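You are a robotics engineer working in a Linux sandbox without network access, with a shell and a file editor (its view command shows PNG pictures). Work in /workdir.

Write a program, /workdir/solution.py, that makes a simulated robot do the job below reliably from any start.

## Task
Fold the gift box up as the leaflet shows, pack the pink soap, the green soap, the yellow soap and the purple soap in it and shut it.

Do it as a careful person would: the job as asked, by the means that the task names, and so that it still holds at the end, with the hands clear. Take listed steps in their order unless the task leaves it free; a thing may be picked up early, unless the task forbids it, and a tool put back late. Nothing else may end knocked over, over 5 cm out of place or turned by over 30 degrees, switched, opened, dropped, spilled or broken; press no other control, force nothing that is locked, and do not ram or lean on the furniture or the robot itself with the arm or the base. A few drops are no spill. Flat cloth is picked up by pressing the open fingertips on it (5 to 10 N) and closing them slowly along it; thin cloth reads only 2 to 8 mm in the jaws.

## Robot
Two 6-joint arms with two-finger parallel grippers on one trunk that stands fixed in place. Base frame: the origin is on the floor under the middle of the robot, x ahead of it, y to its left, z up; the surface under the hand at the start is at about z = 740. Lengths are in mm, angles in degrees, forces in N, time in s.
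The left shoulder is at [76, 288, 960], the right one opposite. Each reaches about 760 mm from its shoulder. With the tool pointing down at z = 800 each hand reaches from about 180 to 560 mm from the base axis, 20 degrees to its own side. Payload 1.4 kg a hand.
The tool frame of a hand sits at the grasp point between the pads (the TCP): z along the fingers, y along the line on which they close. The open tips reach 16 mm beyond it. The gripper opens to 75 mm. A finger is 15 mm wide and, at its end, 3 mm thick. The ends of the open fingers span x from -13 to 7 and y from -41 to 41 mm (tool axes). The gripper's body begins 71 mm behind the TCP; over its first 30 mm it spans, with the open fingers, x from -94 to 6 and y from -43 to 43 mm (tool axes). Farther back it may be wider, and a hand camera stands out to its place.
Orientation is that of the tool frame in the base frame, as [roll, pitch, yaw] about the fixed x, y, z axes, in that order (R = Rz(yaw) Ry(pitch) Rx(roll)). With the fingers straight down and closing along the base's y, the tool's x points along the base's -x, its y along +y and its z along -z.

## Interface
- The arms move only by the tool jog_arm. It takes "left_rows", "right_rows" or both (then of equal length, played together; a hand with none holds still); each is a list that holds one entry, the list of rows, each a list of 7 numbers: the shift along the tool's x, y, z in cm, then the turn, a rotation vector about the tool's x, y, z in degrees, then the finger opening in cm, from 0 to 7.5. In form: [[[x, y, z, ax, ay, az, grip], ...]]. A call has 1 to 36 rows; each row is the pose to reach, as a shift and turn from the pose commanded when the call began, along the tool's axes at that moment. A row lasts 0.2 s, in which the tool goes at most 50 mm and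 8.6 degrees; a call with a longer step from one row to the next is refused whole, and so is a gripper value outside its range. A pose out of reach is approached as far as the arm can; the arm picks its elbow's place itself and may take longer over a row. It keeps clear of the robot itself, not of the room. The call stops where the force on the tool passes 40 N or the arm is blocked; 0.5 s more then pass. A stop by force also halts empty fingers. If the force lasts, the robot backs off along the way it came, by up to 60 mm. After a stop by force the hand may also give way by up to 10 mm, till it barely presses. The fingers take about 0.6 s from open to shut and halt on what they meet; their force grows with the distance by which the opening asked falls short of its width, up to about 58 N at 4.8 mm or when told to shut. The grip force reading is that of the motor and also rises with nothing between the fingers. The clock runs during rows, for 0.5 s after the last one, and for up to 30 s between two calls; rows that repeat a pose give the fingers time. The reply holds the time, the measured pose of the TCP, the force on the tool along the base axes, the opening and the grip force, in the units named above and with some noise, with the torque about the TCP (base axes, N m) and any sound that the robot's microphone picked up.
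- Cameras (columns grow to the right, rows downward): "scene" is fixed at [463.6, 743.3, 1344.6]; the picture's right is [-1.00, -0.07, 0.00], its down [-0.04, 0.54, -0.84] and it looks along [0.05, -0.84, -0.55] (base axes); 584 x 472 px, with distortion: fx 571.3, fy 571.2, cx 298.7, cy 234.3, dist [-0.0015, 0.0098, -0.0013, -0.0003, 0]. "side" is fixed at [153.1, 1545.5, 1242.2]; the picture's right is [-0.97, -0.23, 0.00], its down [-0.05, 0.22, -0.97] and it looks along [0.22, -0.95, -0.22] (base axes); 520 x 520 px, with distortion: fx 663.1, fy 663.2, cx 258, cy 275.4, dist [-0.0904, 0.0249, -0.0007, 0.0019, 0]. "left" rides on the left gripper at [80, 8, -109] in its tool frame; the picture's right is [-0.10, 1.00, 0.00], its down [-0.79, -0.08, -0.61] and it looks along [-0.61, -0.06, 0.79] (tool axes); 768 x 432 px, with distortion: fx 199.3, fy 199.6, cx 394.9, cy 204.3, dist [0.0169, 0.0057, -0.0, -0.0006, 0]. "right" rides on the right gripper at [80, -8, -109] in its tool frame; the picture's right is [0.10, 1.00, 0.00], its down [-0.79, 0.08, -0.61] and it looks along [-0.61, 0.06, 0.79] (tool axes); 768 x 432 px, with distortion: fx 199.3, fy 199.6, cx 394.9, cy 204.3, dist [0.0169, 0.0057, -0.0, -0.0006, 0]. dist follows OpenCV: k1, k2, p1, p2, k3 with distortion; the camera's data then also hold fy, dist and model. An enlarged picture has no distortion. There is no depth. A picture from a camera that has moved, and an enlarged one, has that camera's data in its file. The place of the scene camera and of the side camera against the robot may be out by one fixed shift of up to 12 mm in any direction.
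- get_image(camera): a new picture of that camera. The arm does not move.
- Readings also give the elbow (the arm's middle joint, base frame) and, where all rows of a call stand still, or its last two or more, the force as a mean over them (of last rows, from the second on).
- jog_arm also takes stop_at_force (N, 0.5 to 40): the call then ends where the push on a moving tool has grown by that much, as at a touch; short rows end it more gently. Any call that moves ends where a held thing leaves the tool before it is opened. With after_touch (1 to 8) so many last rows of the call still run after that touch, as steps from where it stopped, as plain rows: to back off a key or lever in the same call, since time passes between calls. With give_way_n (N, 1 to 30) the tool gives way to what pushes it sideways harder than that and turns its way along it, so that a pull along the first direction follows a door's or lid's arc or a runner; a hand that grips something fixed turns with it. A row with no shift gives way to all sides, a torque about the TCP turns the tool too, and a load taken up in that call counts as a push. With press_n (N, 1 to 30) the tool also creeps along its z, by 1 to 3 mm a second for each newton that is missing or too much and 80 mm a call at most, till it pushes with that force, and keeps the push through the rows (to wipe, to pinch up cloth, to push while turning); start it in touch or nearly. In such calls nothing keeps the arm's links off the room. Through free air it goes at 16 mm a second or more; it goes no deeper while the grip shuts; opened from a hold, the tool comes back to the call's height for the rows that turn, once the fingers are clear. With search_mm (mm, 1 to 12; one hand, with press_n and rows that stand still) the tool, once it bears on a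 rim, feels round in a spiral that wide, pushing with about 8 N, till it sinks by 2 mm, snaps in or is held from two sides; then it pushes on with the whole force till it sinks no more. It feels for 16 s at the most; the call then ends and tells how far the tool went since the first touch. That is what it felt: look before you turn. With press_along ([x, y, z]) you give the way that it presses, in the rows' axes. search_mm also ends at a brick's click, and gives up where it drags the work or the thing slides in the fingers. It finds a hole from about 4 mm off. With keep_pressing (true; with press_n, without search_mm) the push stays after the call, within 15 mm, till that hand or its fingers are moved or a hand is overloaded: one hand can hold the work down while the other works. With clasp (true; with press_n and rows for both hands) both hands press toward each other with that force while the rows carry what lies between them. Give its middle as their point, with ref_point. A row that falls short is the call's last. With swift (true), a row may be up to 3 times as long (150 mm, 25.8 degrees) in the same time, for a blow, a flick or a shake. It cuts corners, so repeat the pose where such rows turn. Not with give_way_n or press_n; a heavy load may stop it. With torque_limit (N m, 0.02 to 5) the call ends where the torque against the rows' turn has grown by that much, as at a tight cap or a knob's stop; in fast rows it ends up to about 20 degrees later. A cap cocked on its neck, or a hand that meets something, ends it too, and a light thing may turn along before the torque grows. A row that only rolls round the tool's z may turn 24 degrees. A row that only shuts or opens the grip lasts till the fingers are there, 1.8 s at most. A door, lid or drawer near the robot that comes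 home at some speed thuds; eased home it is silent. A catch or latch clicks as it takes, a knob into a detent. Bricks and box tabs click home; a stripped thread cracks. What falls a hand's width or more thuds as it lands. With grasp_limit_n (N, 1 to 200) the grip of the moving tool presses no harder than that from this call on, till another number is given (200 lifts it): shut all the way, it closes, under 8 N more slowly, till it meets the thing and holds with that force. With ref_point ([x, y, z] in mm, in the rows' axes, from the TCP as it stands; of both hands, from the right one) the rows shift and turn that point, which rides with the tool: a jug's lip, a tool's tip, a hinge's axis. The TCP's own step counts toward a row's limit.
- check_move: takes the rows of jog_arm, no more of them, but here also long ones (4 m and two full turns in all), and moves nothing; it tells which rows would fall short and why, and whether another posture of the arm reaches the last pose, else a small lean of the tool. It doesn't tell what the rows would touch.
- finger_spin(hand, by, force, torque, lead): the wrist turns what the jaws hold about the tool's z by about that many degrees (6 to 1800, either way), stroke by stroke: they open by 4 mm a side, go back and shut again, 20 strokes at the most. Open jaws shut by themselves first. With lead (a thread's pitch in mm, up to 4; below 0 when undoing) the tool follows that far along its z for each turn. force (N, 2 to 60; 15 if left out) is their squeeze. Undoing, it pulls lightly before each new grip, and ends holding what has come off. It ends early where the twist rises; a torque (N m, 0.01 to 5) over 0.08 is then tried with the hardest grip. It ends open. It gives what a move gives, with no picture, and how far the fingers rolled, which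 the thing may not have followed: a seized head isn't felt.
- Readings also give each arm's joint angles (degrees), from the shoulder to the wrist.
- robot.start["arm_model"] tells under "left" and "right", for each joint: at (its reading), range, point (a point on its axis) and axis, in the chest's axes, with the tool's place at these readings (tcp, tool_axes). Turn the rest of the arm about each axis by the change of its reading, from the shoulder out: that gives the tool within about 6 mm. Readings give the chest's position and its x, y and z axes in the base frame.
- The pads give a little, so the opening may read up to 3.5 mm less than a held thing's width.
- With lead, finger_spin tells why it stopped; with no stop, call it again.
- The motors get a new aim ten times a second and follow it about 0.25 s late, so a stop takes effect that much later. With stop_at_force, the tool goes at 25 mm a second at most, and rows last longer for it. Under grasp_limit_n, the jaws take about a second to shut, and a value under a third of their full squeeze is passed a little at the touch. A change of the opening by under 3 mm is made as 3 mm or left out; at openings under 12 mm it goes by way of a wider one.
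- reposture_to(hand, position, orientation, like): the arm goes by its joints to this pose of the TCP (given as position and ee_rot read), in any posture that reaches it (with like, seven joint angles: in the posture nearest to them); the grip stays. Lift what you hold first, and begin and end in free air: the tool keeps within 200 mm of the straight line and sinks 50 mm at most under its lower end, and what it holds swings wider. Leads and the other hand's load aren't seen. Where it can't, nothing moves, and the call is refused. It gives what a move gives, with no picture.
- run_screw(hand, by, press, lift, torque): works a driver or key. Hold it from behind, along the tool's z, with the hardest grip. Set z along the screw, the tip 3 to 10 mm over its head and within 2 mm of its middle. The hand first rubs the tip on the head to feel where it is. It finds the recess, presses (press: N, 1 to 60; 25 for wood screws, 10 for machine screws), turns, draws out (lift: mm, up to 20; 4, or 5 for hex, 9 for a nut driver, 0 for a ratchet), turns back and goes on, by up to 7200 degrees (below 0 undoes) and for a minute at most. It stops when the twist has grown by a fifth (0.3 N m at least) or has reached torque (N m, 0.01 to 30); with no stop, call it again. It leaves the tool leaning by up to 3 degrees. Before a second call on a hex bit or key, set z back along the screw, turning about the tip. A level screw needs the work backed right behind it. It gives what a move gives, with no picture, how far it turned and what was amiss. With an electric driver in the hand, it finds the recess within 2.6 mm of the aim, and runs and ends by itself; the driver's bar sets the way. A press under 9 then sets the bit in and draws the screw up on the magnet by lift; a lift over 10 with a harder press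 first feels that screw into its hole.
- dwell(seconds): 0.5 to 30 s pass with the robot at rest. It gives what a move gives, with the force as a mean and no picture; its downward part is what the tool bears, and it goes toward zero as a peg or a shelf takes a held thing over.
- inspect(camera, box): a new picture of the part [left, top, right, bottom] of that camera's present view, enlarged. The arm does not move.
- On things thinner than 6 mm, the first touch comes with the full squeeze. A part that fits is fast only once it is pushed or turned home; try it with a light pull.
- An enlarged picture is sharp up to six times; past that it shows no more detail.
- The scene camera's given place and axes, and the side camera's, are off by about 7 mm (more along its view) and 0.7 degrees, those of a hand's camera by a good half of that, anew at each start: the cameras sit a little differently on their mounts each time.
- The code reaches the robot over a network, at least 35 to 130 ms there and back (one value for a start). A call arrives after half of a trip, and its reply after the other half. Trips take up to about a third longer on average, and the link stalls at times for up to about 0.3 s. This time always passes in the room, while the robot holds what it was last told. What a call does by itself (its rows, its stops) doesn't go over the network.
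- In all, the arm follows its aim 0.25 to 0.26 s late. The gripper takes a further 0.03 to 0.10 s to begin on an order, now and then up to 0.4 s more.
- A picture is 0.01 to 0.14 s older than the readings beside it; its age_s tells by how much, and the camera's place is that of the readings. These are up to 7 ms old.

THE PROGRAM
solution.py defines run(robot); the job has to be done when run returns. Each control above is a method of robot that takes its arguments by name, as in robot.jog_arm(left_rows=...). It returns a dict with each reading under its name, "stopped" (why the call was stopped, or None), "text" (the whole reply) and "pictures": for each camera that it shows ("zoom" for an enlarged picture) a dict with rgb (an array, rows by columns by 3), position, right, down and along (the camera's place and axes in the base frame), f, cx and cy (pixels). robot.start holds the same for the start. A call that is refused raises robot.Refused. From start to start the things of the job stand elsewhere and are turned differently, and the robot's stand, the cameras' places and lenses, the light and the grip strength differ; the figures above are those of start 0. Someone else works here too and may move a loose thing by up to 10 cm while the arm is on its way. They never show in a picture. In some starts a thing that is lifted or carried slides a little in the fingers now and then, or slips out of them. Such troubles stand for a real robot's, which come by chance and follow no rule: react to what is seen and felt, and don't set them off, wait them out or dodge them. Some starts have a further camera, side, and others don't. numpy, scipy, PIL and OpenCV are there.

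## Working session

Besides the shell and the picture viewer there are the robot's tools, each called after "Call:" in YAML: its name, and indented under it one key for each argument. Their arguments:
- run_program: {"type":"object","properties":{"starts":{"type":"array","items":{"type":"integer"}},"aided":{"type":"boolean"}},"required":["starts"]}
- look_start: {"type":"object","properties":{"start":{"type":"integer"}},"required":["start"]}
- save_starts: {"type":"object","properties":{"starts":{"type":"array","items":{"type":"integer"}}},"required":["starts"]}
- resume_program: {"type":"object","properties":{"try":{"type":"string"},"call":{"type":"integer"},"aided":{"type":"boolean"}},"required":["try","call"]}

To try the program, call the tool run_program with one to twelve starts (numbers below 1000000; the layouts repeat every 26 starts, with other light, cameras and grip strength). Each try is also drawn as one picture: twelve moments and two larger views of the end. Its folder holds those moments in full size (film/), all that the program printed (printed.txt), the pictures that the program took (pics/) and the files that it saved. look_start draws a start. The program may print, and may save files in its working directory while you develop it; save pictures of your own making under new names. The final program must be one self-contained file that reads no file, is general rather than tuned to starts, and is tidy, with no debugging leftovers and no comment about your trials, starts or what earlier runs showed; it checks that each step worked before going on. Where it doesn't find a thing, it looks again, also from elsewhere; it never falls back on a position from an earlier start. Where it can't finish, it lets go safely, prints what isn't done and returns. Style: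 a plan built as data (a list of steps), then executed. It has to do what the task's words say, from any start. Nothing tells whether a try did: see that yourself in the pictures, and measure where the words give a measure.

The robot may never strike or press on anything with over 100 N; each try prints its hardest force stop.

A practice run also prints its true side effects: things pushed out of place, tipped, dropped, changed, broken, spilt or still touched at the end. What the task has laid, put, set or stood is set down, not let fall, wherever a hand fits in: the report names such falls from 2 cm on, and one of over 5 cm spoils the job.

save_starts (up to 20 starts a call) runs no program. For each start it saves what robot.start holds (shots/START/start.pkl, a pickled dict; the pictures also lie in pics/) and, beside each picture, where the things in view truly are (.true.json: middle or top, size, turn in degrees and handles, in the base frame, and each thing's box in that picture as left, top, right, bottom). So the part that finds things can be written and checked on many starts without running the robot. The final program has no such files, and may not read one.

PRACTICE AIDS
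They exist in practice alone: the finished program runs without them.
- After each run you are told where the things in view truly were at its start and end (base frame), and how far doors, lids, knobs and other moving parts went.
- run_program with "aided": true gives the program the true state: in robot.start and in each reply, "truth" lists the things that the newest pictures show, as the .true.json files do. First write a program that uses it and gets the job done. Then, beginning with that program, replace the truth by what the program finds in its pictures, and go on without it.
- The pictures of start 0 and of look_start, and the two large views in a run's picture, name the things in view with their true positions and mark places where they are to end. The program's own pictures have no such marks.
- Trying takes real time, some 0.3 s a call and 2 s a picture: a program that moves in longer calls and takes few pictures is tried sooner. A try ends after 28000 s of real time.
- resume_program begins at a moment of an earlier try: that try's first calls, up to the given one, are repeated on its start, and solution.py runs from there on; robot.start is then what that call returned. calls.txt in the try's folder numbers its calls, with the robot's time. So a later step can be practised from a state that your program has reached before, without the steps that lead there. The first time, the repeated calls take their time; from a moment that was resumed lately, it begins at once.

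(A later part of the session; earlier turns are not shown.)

```bash
cd /workdir && cat src/c_*.py src/d_*.py
```

```text
# ---------------------------------------------------------------- the box

CARD = 2.8
RIM = 51.0  # the height of the rolled front wall


def mirrored(outline):
    return [(-x, y) for x, y in outline[::-1]]


def symmetric(half):
    return half + mirrored(half)


SIDE = [(86.5, -59), (134.7, -59), (134.7, 59), (86.5, 59)]
FRONT_EAR = [(89.9, -59), (89.9, -118.7), (122.9, -118.7), (132.8, -98.7), (132.8, -59)]
BACK_EAR = [(132.8, 59), (132.8, 94.1), (122.9, 113.8), (89.9, 113.8), (89.9, 59)]
WING = [(82, 116.4), (89.5, 117.8), (97.9, 123), (106.2, 131.8), (114.2, 144.1),
        (122.2, 160.4), (122.2, 201), (82, 216.8)]
SLOT = [(29.3, -57.6), (29.3, -53.1), (66, -53.1), (66, -57.6)]

# name: (the panel it hangs on, a point of its crease, the crease's axis, its flat outline)
PANELS = {
    'base': (None, ZERO, X, symmetric([(86.5, -61.6), (86.5, 61.6)])),
    'front wall': ('base', -61.6 * Y, -X, symmetric([(88.1, -110.3), (88.1, -66), (86.6, -61.6)])),
    'wall top': ('front wall', -109.7 * Y, -X, symmetric([(83.7, -116.5), (84, -110.3)])),
    'inner wall': ('wall top', -116.5 * Y, -X, symmetric([
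        (31, -163.5), (32.8, -166.5), (63.6, -166.5), (65.3, -163.5), (81, -163.5),
        (83.7, -116.5)])),
    'back wall': ('base', 61.6 * Y, X, symmetric([(86.6, 61.6), (86.6, 110.6)])),
    'lid': ('back wall', 109.6 * Y, X, symmetric([(83, 110.6), (83, 223.6)])),
    'flap': ('lid', 222.6 * Y, X, symmetric([(77.3, 223.6), (65.7, 262.9)])),
    'right side': ('base', 86.5 * X, -Y, SIDE),
    'left side': ('base', -86.5 * X, Y, mirrored(SIDE)),
    'right front ear': ('right side', -58.3 * Y, -X, FRONT_EAR),
    'left front ear': ('left side', -58.3 * Y, -X, mirrored(FRONT_EAR)),
    'right back ear': ('right side', 58.1 * Y, X, BACK_EAR),
    'left back ear': ('left side', 58.1 * Y, X, mirrored(BACK_EAR)),
    'right wing': ('lid', 81.9 * X, -Y, WING),
    'left wing': ('lid', -81.9 * X, Y, mirrored(WING)),
}
NAMES = list(PANELS)
INDEX = {name: k for k, name in enumerate(NAMES)}
OUTLINES = [np.array([(x, y, 0) for x, y in panel[3]]) for panel in PANELS.values()]
CREASE_POINTS = np.array([panel[1] for panel in PANELS.values()])
CREASE_AXES = np.array([panel[2] for panel in PANELS.values()])


def ancestry():
    """Which creases (columns) move each panel (rows)."""
    moved = np.zeros((len(NAMES), len(NAMES)), bool)
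    for k, (parent, *_) in enumerate(PANELS.values()):
        if parent:
            moved[k] = moved[INDEX[parent]]
            moved[k, k] = True
    return moved


def blank_chart():
    """The panel at each quarter millimetre of the flat blank, or -1."""
    chart = np.full((2400, 1200), -1, np.int16)
    for k, outline in enumerate(OUTLINES):
        cv2.fillPoly(chart, [np.rint(outline[:, :2] * 4 + [600, 1200]).astype(np.int32)], k)
    return chart


MOVED_BY = ancestry()
CHART = blank_chart()


def panel_at(flat):
    column = np.clip(flat[..., 0] * 4 + 600.5, 0, 1199).astype(int)
    return CHART[np.clip(flat[..., 1] * 4 + 1200.5, 0, 2399).astype(int), column]


def edge_samples(spacing=4.0):
    """Points along all edges: their panel, flat place, outward direction and neighbour."""
    slots = [(0, np.array([(x, y, 0) for x, y in slot])) for slot in (SLOT, mirrored(SLOT))]
    samples = []
    for k, outline in [*enumerate(OUTLINES), *slots]:
        for start, end in zip(outline, np.roll(outline, -1, axis=0)):
            length = norm(end - start)
            along = (end - start) / length
            out = np.cross(along, UP)
            count = int((length - 1) / spacing)
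            for part in (np.arange(count) + 0.5) / max(count, 1):
                point = start + along * (1.5 + part * (length - 3))
                beyond = int(panel_at(point + out * 1.2))
                samples.append((k, point, out, -1 if beyond == k else beyond))
    return [np.array(column) for column in zip(*samples)]


EDGE_PANEL, EDGE_POINT, EDGE_OUT, EDGE_NEIGHBOUR = edge_samples()


def face_samples(spacing=14):
    """Points all over the blank and their panels."""
    flat = np.array([(x, y, 0.0) for x in range(-133, 134, spacing)
                     for y in range(-160, 262, spacing)])
    panel = panel_at(flat)
    return panel[panel >= 0], flat[panel >= 0]


FACE_PANEL, FACE_POINT = face_samples()


def folded(angles):
    """Axes and origin of each panel in the box frame; flat points lie in the card's middle."""
    axes, origins = [np.eye(3)], [UP * CARD / 2]
    for name in NAMES[1:]:
        parent, point, axis, _ = PANELS[name]
        turn = rot(axis * angles.get(name, 0.0))
        axes.append(axes[INDEX[parent]] @ turn)
        origins.append(origins[INDEX[parent]] + axes[INDEX[parent]] @ (point - turn @ point))
    return np.array(axes), np.array(origins)


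def panel_frame(angles, name):
    axes, origins = folded(angles)
    return axes[INDEX[name]], origins[INDEX[name]]


@dataclass(frozen=True, eq=False)
class Box:
    """Where the box lies (x, y, yaw) and how far each crease is folded."""
    pose: np.ndarray
    angles: dict

    def bent(self, angles):
        return Box(self.pose, {**self.angles, **angles})

    def panels(self):
        origin, turn = placement(self.pose)
        axes, origins = folded(self.angles)
        return turn @ axes, origins @ turn.T + origin

    def points(self):
        """Points along all edges and over all faces."""
        axes, origins = self.panels()
        panel, flat = np.r_[EDGE_PANEL[::3], FACE_PANEL], np.r_[EDGE_POINT[::3], FACE_POINT]
        return np.einsum('nij,nj->ni', axes[panel], flat) + origins[panel]

    def distance(self, other):
        """How far the card's farthest points lie from where they do at the other pose."""
        shift = self.pose - other.pose
        return norm(shift[:2]) + 3 * abs(wrapped(shift[2]))


# ---------------------------------------------------------------- seeing the box

EVERY_EDGE = np.ones(len(EDGE_PANEL), bool)
CORNERS = np.vstack(OUTLINES)
CORNER_PANEL = np.repeat(np.arange(len(NAMES)), [len(outline) for outline in OUTLINES])
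CORNER_STARTS = np.cumsum([len(outline) for outline in OUTLINES])[:-1]
COARSE, FINE = (30, 20, 12, 8, 5, 3, 2), (10, 7, 5, 3, 2)  # how far off edges are sought, in turn
SHRINK = 3  # silhouettes are compared in pictures this much smaller


def camera_pose(picture):
    u, _, v = np.linalg.svd(np.stack([picture[key] for key in ('right', 'down', 'along')], 1))
    return vec(*picture['position']), u @ v


def sample(image, pixels, outside=0):
    grid = np.asarray(pixels, np.float32)
    values = cv2.remap(image, grid.reshape(-1, 1, 2) if grid.ndim == 2 else grid, None,
                       cv2.INTER_LINEAR, borderValue=outside)
    return values.reshape(grid.shape[:-1] + image.shape[2:])


class Camera:
    """A pinhole camera at a place in the base frame."""

    def __init__(self, picture, eye, axes):
        self.eye, self.axes = eye, axes
        self.focal = picture['f']
        self.centre = vec(picture['cx'], picture['cy'])
        self.size = vec(*picture['rgb'].shape[1::-1])

    def depth(self, points):
        return (points - self.eye) @ self.axes[:, 2]

    def pixels(self, points):
        local = (points - self.eye) @ self.axes
        flat = local[..., :2] / np.maximum(local[..., 2:], 10)
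        return np.clip(flat * self.focal + self.centre, -9000, 9000)

    def covers(self, points):
        pixels = self.pixels(points)
        return (self.depth(points) > 20) & ((pixels > 2) & (pixels < self.size - 3)).all(-1)

    def sees(self, points, balls):
        """Which points lie in the picture and behind none of the balls."""
        rays, middles = points - self.eye, balls[:, :3] - self.eye
        along = rays / norm(rays)[:, None] @ middles.T
        behind = (along > 0) & (norm(middles) ** 2 - along ** 2 < (balls[:, 3] + 5) ** 2)
        behind &= (norm(middles) > 1.5 * balls[:, 3]) & (along < norm(rays)[:, None])
        return self.covers(points) & ~behind.any(1)

    def on_level(self, pixels, height):
        """Where the rays through some pixels meet a level plane."""
        rays = (pixels - self.centre) / self.focal @ self.axes[:, :2].T + self.axes[:, 2]
        return self.eye + rays * (height - self.eye[2]) / np.minimum(rays[..., 2:], -1e-3)


class View(Camera):
    """An enlarged picture with the robot masked out.

    slack is by how many mm and degrees its camera may lie off the given place.
    """

    def __init__(self, picture, eye, axes, balls, slack):
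        super().__init__(picture, eye, axes)
        self.slack = np.repeat(slack, 3)
        self.rgb = cv2.GaussianBlur(picture['rgb'].astype(np.float32), (0, 0), 0.7)
        self.clear = (picture['rgb'].max(2) > 0).astype(np.float32)
        self.mask_out(balls)
        red, green, blue = np.moveaxis(self.rgb, 2, 0)
        glare = np.clip((red - 232) / 16, 0, 1) * np.clip((blue - green + 6) / 5, 0, 1)
        red = red + glare * np.maximum(1.22 * green - red, 0)
        level = cv2.blur(cv2.dilate(red, np.ones((9, 9), np.uint8)), (5, 5)) + 25
        self.shades = np.dstack([np.maximum((red - green) / level, -0.06), red / level,
                                 cv2.erode(self.clear, np.ones((3, 3), np.uint8))])
        pink = (red - green - np.maximum(green - blue, 0)) / (red + 25)
        self.pink = cv2.resize(np.clip((pink - 0.06) / 0.06, -1, 1) * self.clear, None,
                               fx=1 / SHRINK, fy=1 / SHRINK, interpolation=cv2.INTER_AREA)

    def mask_out(self, balls):
        turn = np.radians(np.arange(0, 360, 30))[:, None]
        for *middle, radius in balls:
            ray = middle - self.eye
            if norm(ray) > 1.5 * radius and self.depth(vec(*middle)) > -radius / 2:
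                x, y, _ = tool_axes(ray, self.axes @ vec(0.8, 0.6, 0)).T
                rim = self.pixels(middle + (1.1 * radius + 3) * (np.cos(turn) * x + np.sin(turn) * y))
                cv2.fillConvexPoly(self.clear, cv2.convexHull(rim.astype(np.int32)), 0)

    def silhouette(self, panels):
        axes, origins = panels
        corners = np.einsum('nij,nj->ni', axes[CORNER_PANEL], CORNERS) + origins[CORNER_PANEL]
        pixels = np.rint(((self.pixels(corners) + 0.5) / SHRINK - 0.5) * 8).astype(np.int32)
        mask = np.zeros(self.pink.shape, np.uint8)
        for outline in np.split(pixels, CORNER_STARTS):
            cv2.fillPoly(mask, [outline], 1, shift=3)
        return mask

    def overlap(self, panels):
        """The pink less the other area within the box's outline, in units of 150 square mm."""
        pixel = SHRINK * (self.eye[2] - TABLE) / max(0.5, -self.axes[2, 2]) / self.focal
        return self.pink[self.silhouette(panels) > 0].sum() * pixel ** 2 / 150

    def hidden(self, panels, points, own):
        axes, origins = panels
        eye = np.einsum('kji,kj->ki', axes, self.eye - origins)[:, None]
        rays = (points - self.eye) @ axes
        part = (np.sign(eye[..., 2]) * CARD / 2 - eye[..., 2]) / (rays[..., 2] + 1e-9)
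        panel = np.arange(len(NAMES))[:, None]
        covers = panel_at(eye + rays * part[..., None]) == panel
        before = (part > 0) & (part < 1 - 2.5 / norm(points - self.eye))
        return (covers & before & (panel != own)).any(0)

    def edges(self, panels, chosen, reach, steps):
        """Look for the chosen edges of the box within `reach` mm of where they should be.

        For each edge point in sight this gives its index, its place, the direction across it,
        the pixels per mm there, and how far off and how clearly an edge shows.
        """
        axes, origins = panels
        height = ((self.eye - origins) * axes[:, :, 2]).sum(1)
        face = np.sign(height)
        crease = EDGE_NEIGHBOUR >= 0
        index = np.flatnonzero(chosen & (~crease | (face[EDGE_PANEL] < face[EDGE_NEIGHBOUR])))
        panel = EDGE_PANEL[index]
        flat = EDGE_POINT[index] + EDGE_OUT[index] * crease[index, None] * 0.8
        flat[:, 2] = face[panel] * CARD / 2
        points = np.einsum('nij,nj->ni', axes[panel], flat) + origins[panel]
        out = np.einsum('nij,nj->ni', axes[panel], EDGE_OUT[index])
        across = np.cross(points - self.eye, np.cross(axes[panel, :, 2], out))
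        across *= (np.sign((across * out).sum(1)) / norm(across))[:, None]
        pixels, normals = self.pixels(points), across @ self.axes[:, :2] / self.focal
        scale = 1 / (np.maximum(self.depth(points), 1) * norm(normals) + 1e-9)
        normals /= norm(normals)[:, None] + 1e-9
        keep = self.covers(points) & (abs(height[panel]) > 0.12 * norm(points - self.eye))
        if keep.any():
            keep[keep] = sample(self.clear, pixels[keep]) > 0.99
            keep[keep] = ~self.hidden(panels, points[keep], panel[keep])
        if reach > 7 and keep.any():
            beyond = pixels[keep, None] + (normals * scale[:, None])[keep, None] * [[6], [reach]]
            keep[keep] = ~sample(self.silhouette(panels), beyond / SHRINK).any(1)
        if not keep.any():
            return None
        pixels, normals, scale = pixels[keep, None], normals[keep, None], scale[keep]
        span = np.maximum(reach * scale, 1.5)[:, None]
        places = np.linspace(-1, 1, 2 * steps + 1)
        half = np.maximum(1.0, span / steps)
        inner, outer = (sample(self.shades, pixels + normals * (span * places + d)[..., None])
                        for d in (-half, half))
        fall = inner - outer
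        strength = np.maximum(fall[..., 0], 0.35 * abs(fall[..., 1]))
        strength *= (inner[..., 0] > 0.06) & (np.minimum(inner[..., 2], outer[..., 2]) > 0.99)
        best = (strength * (1 - 0.15 * places ** 2)).argmax(1)
        clarity = np.minimum(strength[np.arange(len(best)), best] / 0.11, 1)
        return index[keep], points[keep], across[keep], scale, places[best] * span[:, 0] / scale, clarity


def likeness(box, views, chosen=EVERY_EDGE):
    """How well the pictures bear a box out, by its outline and by the chosen edges."""
    panels, total = box.panels(), 0.0
    for view in views:
        total += view.overlap(panels)
        found = view.edges(panels, chosen, 1.6, 2) if chosen.any() else None
        if found:
            total += (found[-1] - 0.4).sum()
    return total


def support(box, views):
    """For each panel, how many of its edge points should be in sight and how many show."""
    due, shown = np.zeros((2, len(NAMES)))
    for view in views:
        found = view.edges(box.panels(), EVERY_EDGE, 1.6, 3)
        if found:
            np.add.at(due, EDGE_PANEL[found[0]], 1)
            np.add.at(shown, EDGE_PANEL[found[0]], found[-1] > 0.55)
    return due, shown


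def slid(box, views, step):
    """Slide and turn a box until its outline covers the most pink."""
    def value(pose):
        moved = Box(pose, box.angles)
        return likeness(moved, views, ~EVERY_EDGE) - 0.1 * moved.distance(box)

    moves = np.vstack([np.eye(3), -np.eye(3)]) * [1, 1, 0.4]
    pose, best = box.pose, value(box.pose)
    while step > 2:
        values = [value(pose + move * step) for move in moves]
        if max(values) > best:
            pose, best = pose + moves[np.argmax(values)] * step, max(values)
        else:
            step /= 2
    return Box(pose, box.angles)


def searched(angles, views):
    """The likeliest places of a box anywhere on the table."""
    boxes = [Box(vec(*pose), angles) for pose in itertools.product(
        range(260, 720, 65), range(-150, 450, 65), range(-180, 180, 30))]
    boxes.sort(key=lambda box: -likeness(box, views, ~EVERY_EDGE))
    boxes = [slid(box, views, 24) for box in boxes[:10]]
    return sorted(boxes, key=lambda box: -likeness(box, views, ~EVERY_EDGE))


def edges_of(names):
    """The edges that move with any of these creases."""
    return MOVED_BY[:, [INDEX[name] for name in names]].any(1)[EDGE_PANEL]


def refined(box, views, reaches, pose_slack=30.0, chosen=EVERY_EDGE):
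    """Fit the box, and each camera within its slack, to the edges in the pictures.

    Creases that have never been folded stay flat. The cameras are moved in place. Also gives the information matrix of the last camera.
    """
    count = 3 + len(NAMES)
    slack = np.concatenate([[pose_slack] * 3, [5 if box.angles[name] else 1e-6 for name in NAMES],
                            *(view.slack for view in views)])
    total = np.zeros(len(slack))
    for reach in reaches:
        axes, origins = panels = box.panels()
        hinge_axes = np.einsum('kij,kj->ki', axes, CREASE_AXES) * np.pi / 180
        hinges = np.einsum('kij,kj->ki', axes, CREASE_POINTS) + origins
        rows, misses, noises = [np.zeros((0, len(slack)))], [[]], [[]]
        for k, view in enumerate(views):
            found = view.edges(panels, chosen, reach, 14)
            if found:
                index, points, across, scale, miss, _ = (part[found[-1] > 0.5] for part in found)
                row = np.zeros((len(index), len(slack)))
                row[:, :2] = across[:, :2]
                row[:, 2] = np.cross(points - origins[0], across)[:, 2] * np.pi / 180
                swing = np.cross(hinge_axes, points[:, None] - hinges)
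                row[:, 3:count] = (swing * across[:, None]).sum(2) * MOVED_BY[EDGE_PANEL[index]]
                row[:, count + 6 * k:][:, :6] = -np.c_[
                    across, np.cross(points - view.eye, across) * np.pi / 180]
                rows.append(row)
                misses.append(miss)
                noises.append(np.hypot(0.4 / scale, 0.2 + reach / 8))
        rows, misses, noises = map(np.concatenate, (rows, misses, noises))
        change = np.zeros(len(slack))
        for width in (4, 2.5, 2):
            weights = 1 / (1 + ((misses - rows @ change) / noises / width) ** 2) ** 2 / noises ** 2 / 4
            information = rows.T @ (rows * weights[:, None])
            change = np.linalg.solve(information + np.diag(slack ** -2.0),
                                     rows.T @ (weights * misses) - total / slack ** 2)
        total += change
        box = Box(box.pose + change[:3], {name: box.angles[name] and box.angles[name] + turn
                                          for name, turn in zip(NAMES, change[3:])})
        for view, shift in zip(views, change[count:].reshape(-1, 6)):
            view.eye, view.axes = view.eye + shift[:3], rot(shift[3:]) @ view.axes
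    return box, information[-6:, -6:]


def swept(box, views, name):
    """Try every angle of one crease. Also tells by how much the best beats all unlike it."""
    angles = np.arange(1, 131, 3.0)
    chosen = edges_of([name])
    values = np.array([likeness(box.bent({name: angle}), views, chosen) for angle in angles])
    values -= np.minimum(abs(angles - box.angles[name]) / 12, 3)
    best = angles[values.argmax()]
    return box.bent({name: best}), values.max() - values[abs(angles - best) > 14].max()


def tracked(box, views, loose):
    """Fit the box anew; the loose creases may have moved far. Also tells if the fit is sure."""
    steady = ~edges_of(loose)
    cameras = [(view.eye, view.axes) for view in views]
    for start, reaches in ((box, FINE), (slid(box, views, 24), COARSE)):
        for view, camera in zip(views, cameras):
            view.eye, view.axes = camera
        found, _ = refined(start, views, reaches, chosen=steady)
        leads = []
        for name in loose:
            found, lead = swept(found, views, name)
            leads.append(lead)
        found, _ = refined(found, views, FINE[1:])
        due, shown = support(found, views)
        dev.fit = (int(due.sum()), round(shown.sum() / max(1, due.sum()), 2), np.array(leads))  #D
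        if shown.sum() > max(60, 0.55 * due.sum()):
            return found, min(leads, default=9) > 5
    return box, False
```

```bash
cd /workdir && cat src/e_*.py src/f_*.py dev/head.py build.py tmp/ed.py tmp/pre2.py dev/x1.py dev/mock.py
```

```text
# ---------------------------------------------------------------- the table

CELL = 6.0
MAP_CORNER = vec(100, -560, TABLE)
MAP = MAP_CORNER + CELL * np.dstack([*np.mgrid[:150, :220], np.zeros((150, 220))])


def cell_of(points):
    """Indices of the map's cells, and of their layers if heights are given."""
    count = points.shape[-1]
    index = np.rint((points - MAP_CORNER[:count]) / CELL).astype(int)
    return tuple(np.moveaxis(np.clip(index, 0, [149, 219, 69][:count]), -1, 0))


class Table:
    """Where the mat is bare, where it ends and how high other things on it may stand."""

    def __init__(self, views, box):
        seen, green, bright = np.zeros((3, *MAP.shape[:2]))
        for view in views:
            pixels = view.pixels(MAP)
            shown = view.covers(MAP) & (sample(view.clear, pixels) > 0.99)
            shown &= view.eye[2] - TABLE > 0.35 * norm(MAP - view.eye)
            red, middle, blue = np.moveaxis(sample(view.rgb, pixels), 2, 0)
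            mat = shown & (middle > 1.2 * red + 2) & (middle > blue)
            if mat.any():
                seen += shown
                green += mat
                bright += shown & (red > 1.15 * np.median(middle[mat]))
        under = np.zeros(seen.shape, bool)
        under[cell_of(box.points()[:, :2])] = True
        under = ndimage.binary_dilation(under, iterations=3)
        bare = ndimage.binary_opening(green > 0.3 * seen)
        patches, _ = ndimage.label(bare | under)
        bare &= patches == np.median(patches[under])
        top = np.zeros(seen.shape, np.uint8)
        cv2.fillConvexPoly(top, cv2.convexHull(cv2.findNonZero(bare.astype(np.uint8))), 1)
        self.inland = CELL * (ndimage.distance_transform_edt(top)
                              - ndimage.distance_transform_edt(1 - top)) + 12
        before = (np.cumsum(top, axis=0) < 3) & top.any(0) & (MAP[..., 0] > TRUNK - 20)
        taken = ndimage.binary_opening(~(bare | under | before), border_value=1)
        tall = ndimage.binary_closing(taken & (bright > 0.4 * seen), iterations=2)
        self.height = taken * (24 + 2 * CELL * ndimage.distance_transform_edt(tall))
        self.room = CELL * ndimage.distance_transform_edt(
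            CELL * np.arange(70) >= self.height[..., None]).astype(np.float32)

    def footing(self, points):
        """How far some points lie within the table's edge."""
        return self.inland[cell_of(points[..., :2])]

    def clearance(self, points, radius=0):
        """How far some balls stay from everything on the table but the box."""
        return self.room[cell_of(points)] - radius


# ---------------------------------------------------------------- looking and getting about

FLAT = dict.fromkeys(NAMES, 0.0)
ROUGH, CALIBRATED = (12, 3.0), (1.5, 0.2)  # the slack of a hand's camera
PARKING = [vec(out, *reach, lean, roll) for out in (-60, -40, -22)  # joint angles
           for reach in ((10, 92, 68), (-14, 118, 66)) for lean in (90, 115)
           for roll in range(-90, 91, 45)]


class Sighting:
    """Where a hand's camera was seen to be against the blank, and what the joints read."""

    def __init__(self, arm, view, pose, information):
        self.arm, self.joints = arm, arm.joints
        self.eye, self.axes, self.pose = view.eye, view.axes, pose
        spread = np.linalg.inv(information + np.eye(6) / 100) + np.diag([0.4] * 3 + [0.01] * 3)
        self.whiten = np.linalg.inv(np.linalg.cholesky(spread))

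    def miss(self, pose):
        """By how many standard deviations the arm's model misses it if the blank lies so."""
        eye, axes = self.arm.true_camera(self.joints)
        (origin, turn), (seen_origin, seen_turn) = placement(pose), placement(self.pose)
        back = seen_turn @ turn.T
        return self.whiten @ np.r_[seen_origin + back @ (eye - origin) - self.eye,
                                   rotation_vector(back @ axes @ self.axes.T)]


class Workplace(Body):
    """The robot, with what it knows of the box and the table."""

    def __init__(self, robot):
        super().__init__(robot)
        pictures = robot.start['pictures']
        self.lenses = {name: {**picture, 'rgb': picture['rgb'][..., :0]}
                       for name, picture in pictures.items()}
        self.scene, self.scene_slack = camera_pose(pictures['scene']), (7, 0.7)
        self.hand_slack = ROUGH
        self.box = self.table = None
        self.parked = set()

    def camera(self, arm=None, aim=None):
        """The scene camera, or an arm's camera as it stands or would stand at an aim."""
        if not arm:
            return Camera(self.lenses['scene'], *self.scene)
        joints = arm.joints_at(aim)[0] if aim else arm.joints
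        return Camera(self.lenses[arm.name], *arm.true_camera(joints))

    def view(self, arm=None, points=None):
        """A picture from an arm's or the scene camera, framing some points if it sees them."""
        camera = self.camera(arm)
        balls = np.vstack([each.balls(each.actual().but(gap=each.gap)) for each in self.arms])
        low, high = ZERO[:2], camera.size
        if points is not None:
            pixels = camera.pixels(points[camera.sees(points, balls)])
            if len(pixels) < 0.08 * len(points):
                return None
            margin = 15 + 0.12 * np.ptp(pixels, axis=0).max()
            low, high = np.maximum(pixels.min(0) - margin, 0), np.minimum(pixels.max(0) + margin, high)
        reply = self.robot.inspect(camera=arm.name if arm else 'scene',
                                   box=[int(edge) for edge in (*low, *high)])
        picture = reply['pictures']['zoom']
        if arm:
            view = View(picture, *arm.true_camera(arm.joints_behind(picture)), balls, self.hand_slack)
        else:
            view = View(picture, *self.scene, balls, self.scene_slack)
        dev.view(self, view, arm, picture, balls)  #D
        return view

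    def views(self, points=None):
        return [view for arm in (None, *self.arms) if (view := self.view(arm, points))]

    def clearance(self, arm, aim):
        """How far an arm at an aim stays from the other, its limits, the box and all around."""
        other, balls = self.other(arm), arm.balls(aim)
        gaps = [apart(balls, other.balls(other.aim)), 8 * (arm.spare(aim) + 2)]
        if self.table:
            gaps.append(self.table.clearance(balls[:, :3], balls[:, 3]).min())
            gaps.append(apart(balls, np.pad(self.box.points(), ((0, 0), (0, 1)))))
        return min(gaps)

    def travel(self, arm, goal):
        """Take a hand through free air to a goal, clear of everything."""
        def clearance(way):
            halves = [start.toward(end, 0.5) for start, end in zip(way[:-2], way[1:-1])]
            return min(self.clearance(arm, aim) for aim in way[1:-2] + halves)

        options = []
        for height in (60, 85, 120, 160, 210, 260):
            way = arm.arc(goal, height)
            options.append((clearance(way), way))
            if options[-1][0] > 20:
                break
        room, way = max(options, key=lambda option: option[0])
        if room < -3:
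            raise Setback(f'the {arm.name} hand has no free way')
        self.parked.discard(arm.name)
        self.move({arm: way + [goal]}, step=40, turn=7.5)

    def park(self, *arms):
        """Put arms aside where they hide least from the scene camera and see most themselves."""
        points = self.box.points() if self.box else MAP[45:75:4, 90:150:4].reshape(-1, 3)

        def merit(arm, aim):
            balls = arm.balls(aim)
            return (2 * self.camera().sees(points, balls).mean()
                    + self.camera(arm, aim).sees(points, balls).mean()
                    + min(self.clearance(arm, aim), 40) / 10)

        for arm in arms:
            if arm.name not in self.parked:
                self.travel(arm, max(map(arm.aim_at, PARKING), key=lambda aim: merit(arm, aim)))
                self.parked.add(arm.name)

    def viewpoints(self, arm, points, count, seed=0):
        """Unlike poses from which a hand's camera sees the points well, in a short round."""
        poses = []
        for values in np.random.default_rng(seed).uniform(
                [280, -250, 805, 0, 0, 0], [580, 450, 920, 360, 35, 360], (2000, 6)):
            aim = Aim(values[:3], leaning(*values[3:]), 75)
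            if arm.spare(aim) > 8 and self.clearance(arm, aim) > 35:
                camera = self.camera(arm, aim)
                seen = camera.sees(points, arm.balls(aim)).mean()
                poses.append((seen - norm(camera.eye - points.mean(0)) / 700, arm.joints_at(aim)[0]))
        poses = [joints for _, joints in sorted(poses, key=lambda pose: -pose[0])[:6 * count]]
        chosen = [arm.joints]
        for _ in range(min(count, len(poses))):
            distances = norm((np.array(poses)[:, None] - chosen) * [2, 1.5, 1.5, 1.5, 1.5, 0.5])
            chosen.append(poses.pop(distances.min(1).argmax()))
        here, aims = chosen.pop(0), []
        while chosen:
            here = chosen.pop(abs(np.array(chosen) - here).max(1).argmin())
            aims.append(arm.aim_at(here))
        return aims

    def look_from_elsewhere(self, points, seed):
        arm = min(self.arms, key=lambda arm: norm(arm.base - points.mean(0)))
        self.park(self.other(arm))
        for aim in self.viewpoints(arm, points, 1, seed):
            self.travel(arm, aim)

    def look(self, *loose, moving_on=True):
        """Bring the box's model up to date; loose names the creases that may have moved far.

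        If the pictures leave doubt, the hands make room and look from other sides.
        """
        for attempt in range(5):
            views = self.views(self.box.points() if attempt < 2 else None)
            box, sure = tracked(self.box, views, loose)
            if not sure and attempt > 1:
                box, sure = tracked(searched(self.box.angles, views)[0], views, loose)
            dev.looked(self, box, sure, views, loose)  #D
            if sure or not moving_on:
                self.box = box
                return sure
            if attempt == 0:
                self.park(*self.arms)
            else:
                self.look_from_elsewhere(self.box.points(), attempt)
        raise Stuck('the box cannot be made out')

    def survey(self):
        """Find the flat blank and chart the table around it."""
        views = self.views()
        box, _ = refined(searched(FLAT, views)[0], views, COARSE)
        due, shown = support(box, views)
        if shown.sum() < max(100, 0.5 * due.sum()):
            self.parked.clear()
            self.park(*self.arms)
            raise Setback('the blank is not in sight')
        self.box, self.table = box, Table(views, box)

    def sightings(self, arm, views):
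        """Look at the blank from many sides; each view gives the camera's place against it."""
        found = []
        for aim in self.viewpoints(arm, self.box.points(), 12):
            try:
                self.travel(arm, aim)
            except Setback:
                continue
            view = self.view(arm)
            box, information = refined(slid(self.box, [view], 24), [view], COARSE)
            due, shown = support(box, [view])
            if shown.sum() > max(80, 0.65 * due.sum()):
                found.append(Sighting(arm, view, box.pose, information))
                views.append(view)
        self.park(arm)
        if len(found) < 6:
            raise Setback(f'the {arm.name} camera saw the blank too seldom')
        return found

    def calibrate(self):
        """Find the errors of both arms and of the scene camera from pictures of the blank."""
        def misses(values):
            for arm, errors in zip(self.arms, values[3:].reshape(2, 4, 6)):
                arm.offset, arm.sag, arm.mount, arm.foot = USUAL_ERRORS + ERROR_SPREAD * errors
            pose = self.box.pose + values[:3]
            return np.r_[values[3:], np.ravel([sighting.miss(pose) for sighting in found])]

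        self.survey()
        self.park(*self.arms)
        views = []
        found = self.sightings(self.arms[0], views) + self.sightings(self.arms[1], views)
        values = least_squares(misses, np.zeros(51), loss='soft_l1', f_scale=2).x
        good = norm(misses(values)[48:].reshape(-1, 6)) < 6
        dev.log('calibrated', self.box.pose + values[:3] - dev.truth_pose(), len(found), np.sort(norm(misses(values)[48:].reshape(-1, 6)))[[len(found) // 2, -3, -2, -1]], 'worst', abs(values[3:]).max(), abs(values[3:]).argmax())  #D
        found = list(itertools.compress(found, good))
        values = least_squares(misses, values).x
        misses(values)
        for arm in self.arms:
            arm.aim = arm.actual()
        if np.count_nonzero(~good) > 2:
            raise Setback('the blank has moved meanwhile')
        self.box, self.hand_slack = Box(self.box.pose + values[:3], FLAT), CALIBRATED
        for view, sighting in zip(itertools.compress(views, good), found):
            view.eye, view.axes = sighting.arm.true_camera(sighting.joints)
        self.calibrate_scene()
        self.table = Table([*itertools.compress(views, good), *self.views()], self.box)

    def calibrate_scene(self):
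        view = self.view(None, self.box.points())
        if view:
            refined(self.box, [view], COARSE, pose_slack=0.01)
            due, shown = support(self.box, [view])
            dev.log('scene', view.eye - self.scene[0], due.sum(), shown.sum())  #D
            if shown.sum() > max(150, 0.6 * due.sum()):
                self.scene, self.scene_slack = (view.eye, view.axes), (1.0, 0.05)
import pickle, time as _time, zlib, base64, builtins, numpy as np
SH={'front wall':'front','wall top':'top','inner wall':'inner','back wall':'back','right side':'s+','left side':'s-','right front ear':'fe+','left front ear':'fe-','right back ear':'be+','left back ear':'be-','right wing':'w+','left wing':'w-','lid':'lid','flap':'flap'}
class Dev:
    def __init__(s): s.f=open('log.txt','w');s.truth=[];s.n=0;s.clock=0;s.t0=_time.time();s.A={};s.P=None;s.tilt=0;s.fit=None;s.fresh=set();s.cheat=False
    def log(s,*a):
        with np.printoptions(suppress=True,precision=1,linewidth=250):
            s.f.write('%4.0f '%s.clock+' '.join('%.1f'%x if isinstance(x,float) else str(x) for x in a)+'\n');s.f.flush()
    def truth_pose(s): return np.zeros(3) if s.P is None else s.P
    def take(s,truth):
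        TN={'lid flap':'flap','right lid wing':'right wing','left lid wing':'left wing'}
        for t in truth or []:
            if 'now' in t and t['name'].startswith('gift'): n=TN.get(t['name'][9:],t['name'][9:]);s.A[n]=t['now'];s.fresh.add(n)
            if t['name']=='gift box': s.P=np.array([*t['centre'][:2],t['yaw']]);s.tilt=t['tilt'];s.fresh.add('P')
        if truth: s.truth=truth
    def reply(s,body,r):
        s.clock=r['clock'];s.fresh=set();s.take(r.get('truth'))
        for ln in r['text'].split('\n'):
            if not ln.startswith(('clock','left_','right_','chest','left joints','right joints','truth')): s.log('    TEXT',ln)
        with open('hist.pkl','ab') as f: pickle.dump(dict(r={k:v for k,v in r.items() if k!='pictures'},arms=[dict(command=a.command,joints=a.joints,heading=a.heading,aim=dict(a.aim.__dict__),actual=dict(a.actual().__dict__)) for a in body.arms]),f)
    def view(s,job,view,arm,pic,balls):
        import cv2
        s.n+=1;view.number=s.n
        pickle.dump(dict(name=arm.name if arm else 'scene',pic={**pic,'rgb':cv2.imencode('.jpg',pic['rgb'],[cv2.IMWRITE_JPEG_QUALITY,98,cv2.IMWRITE_JPEG_SAMPLING_FACTOR,0x111111])[1]},eye=view.eye,axes=view.axes,balls=balls,slack=view.slack[[0,3]],clock=s.clock),open('v%03d.pkl'%s.n,'wb'))
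    def angles(s,A,only=None): return ' '.join('%s=%.0f'%(SH[n],a) for n,a in A.items() if n in SH and (n in only if only is not None else abs(a)>1.5))
    def looked(s,job,box,sure,views,loose):
        err=''
        if s.P is not None:
            s.take(job.robot.dwell(seconds=.5).get('truth'));s.clock+=0
            d=box.pose-s.P;d[2]=(d[2]+180)%360-180
            err='err %s '%d.round(1)+' '.join('%s:%.0f'%(SH[n],s.A[n]) for n in SH if n in s.fresh and abs(s.A[n]-box.angles[n])>3.5)
        s.log('  look' if sure else '  UNSURE',[v.number for v in views],s.fit,box.pose,s.angles(box.angles,loose),err)
        with open('looks.pkl','ab') as f: pickle.dump(dict(n=[v.number for v in views],before=(job.box.pose,job.box.angles),after=(box.pose,box.angles),loose=loose,sure=sure,P=s.P,A={n:a for n,a in s.A.items() if n in s.fresh},clock=s.clock),f)
    def note(s,tag,hand,only=()):
        a=hand.arm;o,B=hand.frame;x=a.actual();f=lambda v:'[%.0f %.0f %.0f]'%tuple(B.T@v)
        s.log('    '+tag,a.name[0],'lag',f(a.aim.point-x.point),'F',f(a.push),'g %.1f'%a.gap,s.angles({n:v for n,v in s.A.items() if n in s.fresh},only),'tilt %s'%s.tilt if s.tilt else '')
    def save(s,n,x): pickle.dump(x,open(n+'.pkl','wb'))
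    def mark(s,job,name): s.marker(job,name)
dev=Dev()
#!/usr/bin/env python3
"""build.py final | build.py [-x dev/exp.py] [run mark]"""
import sys,glob,re,pickle,zlib,base64
a=sys.argv[1:];src=''.join(open(f).read() for f in sorted(glob.glob('/workdir/src/*.py')))
if a==['final']:
    out=''.join(l for l in src.splitlines(True) if not l.rstrip().endswith('#D'))
else:
    exp=''
    if a[:1]==['-x']: exp=open(a[1]).read();a=a[2:]
    res='RES=None\n'
    if a:
        d=glob.glob('/workdir/runs/'+a[0]+'*')[0];raw=open(f'{d}/mark_{a[1]}.pkl','rb').read();clock=pickle.loads(zlib.decompress(raw))['clock']
        res='RES=%r\n'%base64.b85encode(raw);print(d,[l.strip() for l in open(d+'/calls.txt') if abs(float(l.split()[1])-clock)<.25])
    out=open('/workdir/dev/head.py').read()+res+src+open('/workdir/dev/tail.py').read()+exp
open('/workdir/solution.py','w').write(out)
def sub(p,*pairs):
    p='/workdir/'+p;s=open(p).read()
    for a,b in zip(pairs[::2],pairs[1::2]):
        assert s.count(a)>=1,(p,a);s=s.replace(a,b)
    open(p,'w').write(s)
def between(p,a,b,new):
    p='/workdir/'+p;s=open(p).read();i=s.index(a);j=s.index(b,i+1) if b else len(s);open(p,'w').write(s[:i]+new+s[j:])
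import glob,pickle,json,time,sys
class _D:
    def __getattr__(s,n): return lambda *a,**k:None
dev=_D()
for f in sorted(glob.glob('/workdir/src/[a-y]_*.py')): exec(compile(open(f).read(),f,'exec'))
np.set_printoptions(suppress=True,precision=1,linewidth=200)
sys.path.insert(0,'/workdir')
from tools_m import montage
from PIL import Image
def overlay(view,box,k=1):
    im=(255*(np.clip(view.rgb,0,255)/255)**.8).astype(np.uint8);im[view.clear<.5]=im[view.clear<.5]//2+np.array([0,0,70],np.uint8)
    im=cv2.resize(im,None,fx=k,fy=k)
    f=view.edges(box.panels(),EVERY_EDGE,1.6,3) if box is not None else None
    if f:
        for u,c in zip(view.pixels(f[1]),f[-1]): cv2.circle(im,tuple(np.round((u+.5)*k-.5).astype(int)),1,(0,255,0) if c>.55 else (255,0,0),-1)
    return Image.fromarray(im)
def truebox(truth):
    TN={'lid flap':'flap','right lid wing':'right wing','left lid wing':'left wing'}
    A={TN.get(t['name'][9:],t['name'][9:]):t['now'] for t in truth if 'now' in t and t['name'].startswith('gift')}
    P=[vec(*t['centre'][:2],t['yaw']) for t in truth if t['name']=='gift box']
    return Box(P[0] if P else None,A)
def loadview(d,n):
    v=pickle.load(open(f'{d}/v{n:03d}.pkl','rb'));pic={**v['pic'],'rgb':cv2.imdecode(v['pic']['rgb'],1)}
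    w=View(pic,v['eye'],v['axes'],v['balls'],v['slack']);w.meta=v;w.raw=pic['rgb'];return w
def hist(d):
    f=open(d+'/hist.pkl','rb');o=[]
    while 1:
        try:o.append(pickle.load(f))
        except EOFError:return o
def start_of(d): return pickle.load(open('/workdir/shots/%d/start.pkl'%(int(d.split('start')[1].split('_')[0].strip('/'))%26),'rb'))
TRUE={0:(457,23,77),1:(432,251,0),2:(391,85,-64),3:(444,163,23),4:(421,198,48),5:(440,179,-9),6:(402,166,21),7:(490,179,-90),8:(437,77,-89),9:(417,64,5),10:(470,127,79),11:(577,180,41),12:(432,240,-13),13:(454,32,5),14:(505,203,132),15:(499,68,-8),16:(532,185,-67),17:(481,248,95),18:(452,226,32),19:(477,80,-42),20:(494,29,-27),21:(415,97,-96),22:(401,130,-90),23:(475,98,102),24:(502,113,-23),25:(475,129,-21)}
def run(robot):
    dev.take(robot.start.get('truth'));w=Workplace(robot)
    w.park(*w.arms);w.calibrate();dev.log('real',_time.time()-dev.t0)
    dev.save('cal',[(a.offset,a.mount,a.sag,a.camera) for a in w.arms])
    for arm in w.arms:
        # touch the mat and the blank, closed tip
        for p in ((w.box.pose[0],w.box.pose[1]-30*arm.side),):
            p=vec(*p,TABLE+CARD)
            c=[Aim(p,leaning(az,l,sp),0) for l in(0,15,25) for az in range(0,360,90) for sp in range(0,360,90)]
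            a=max(c,key=lambda a:arm.spare(a)+20*a.axes[2,2]*-1)
            if arm.spare(a)<3: dev.log('far');continue
            w.travel(arm,a.shifted(UP*60));w.move({arm:[a.shifted(UP*12)]*2});dev.log('hover',arm.name,arm.actual().point-arm.aim.point);w.settle(arm);dev.log('settled',arm.actual().point-arm.aim.point,arm.trim)
            for F in(0,5,12,24):
                w.move({arm:[a.but(force=-UP*F)]*2});dev.log('press',arm.name,F,arm.actual().point-arm.aim.point,arm.push,'lean',float(np.degrees(np.arccos(-a.axes[2,2]))))
            w.move({arm:[a,a.shifted(UP*60)]})
        w.park(arm)
    w.views();dev.log('real',_time.time()-dev.t0)
"""kinematic mock: renders the blank crudely; checks that code runs"""
exec(open('/workdir/tmp/pre2.py').read())
st=pickle.load(open(f'/workdir/shots/{sys.argv[1]}/start.pkl','rb'))
class R: start=st
w=Workplace(R);balls=np.vstack([a.balls(a.aim) for a in w.arms])
V=[View(st['pictures'][c],*camera_pose(st['pictures'][c]),balls,sl) for c,sl in(('left',(10,3)),('right',(10,3)),('scene',(6,.6)))]
b,_=refined(searched(FLAT,V)[0],V,COARSE,angle_slack=.01);w.box=b;t=time.time();w.table=Table(V,b);print('table',time.time()-t)
class Rob:
    def jog_arm(s,**k):
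        r=dict(st,stopped=None,text='')
        for a in w.arms:
            p,R=a.command;r[a.name+'_position']=p;r[a.name+'_ee_rot']=Rotation.from_matrix(R).as_euler('xyz',degrees=True)
        print({n:len(v[0]) for n,v in k.items() if 'rows' in n});return r
w.robot=Rob();t=time.time();w.park(*w.arms);print(time.time()-t)
for a in w.arms:
    t=time.time();vp=w.viewpoints(a,10);print('vp',time.time()-t)
    for v in vp: print(v.tcp,a.inverse(v.tcp,v.axes));w.travel(a,v)
    w.park(a);print(time.time()-t)
```

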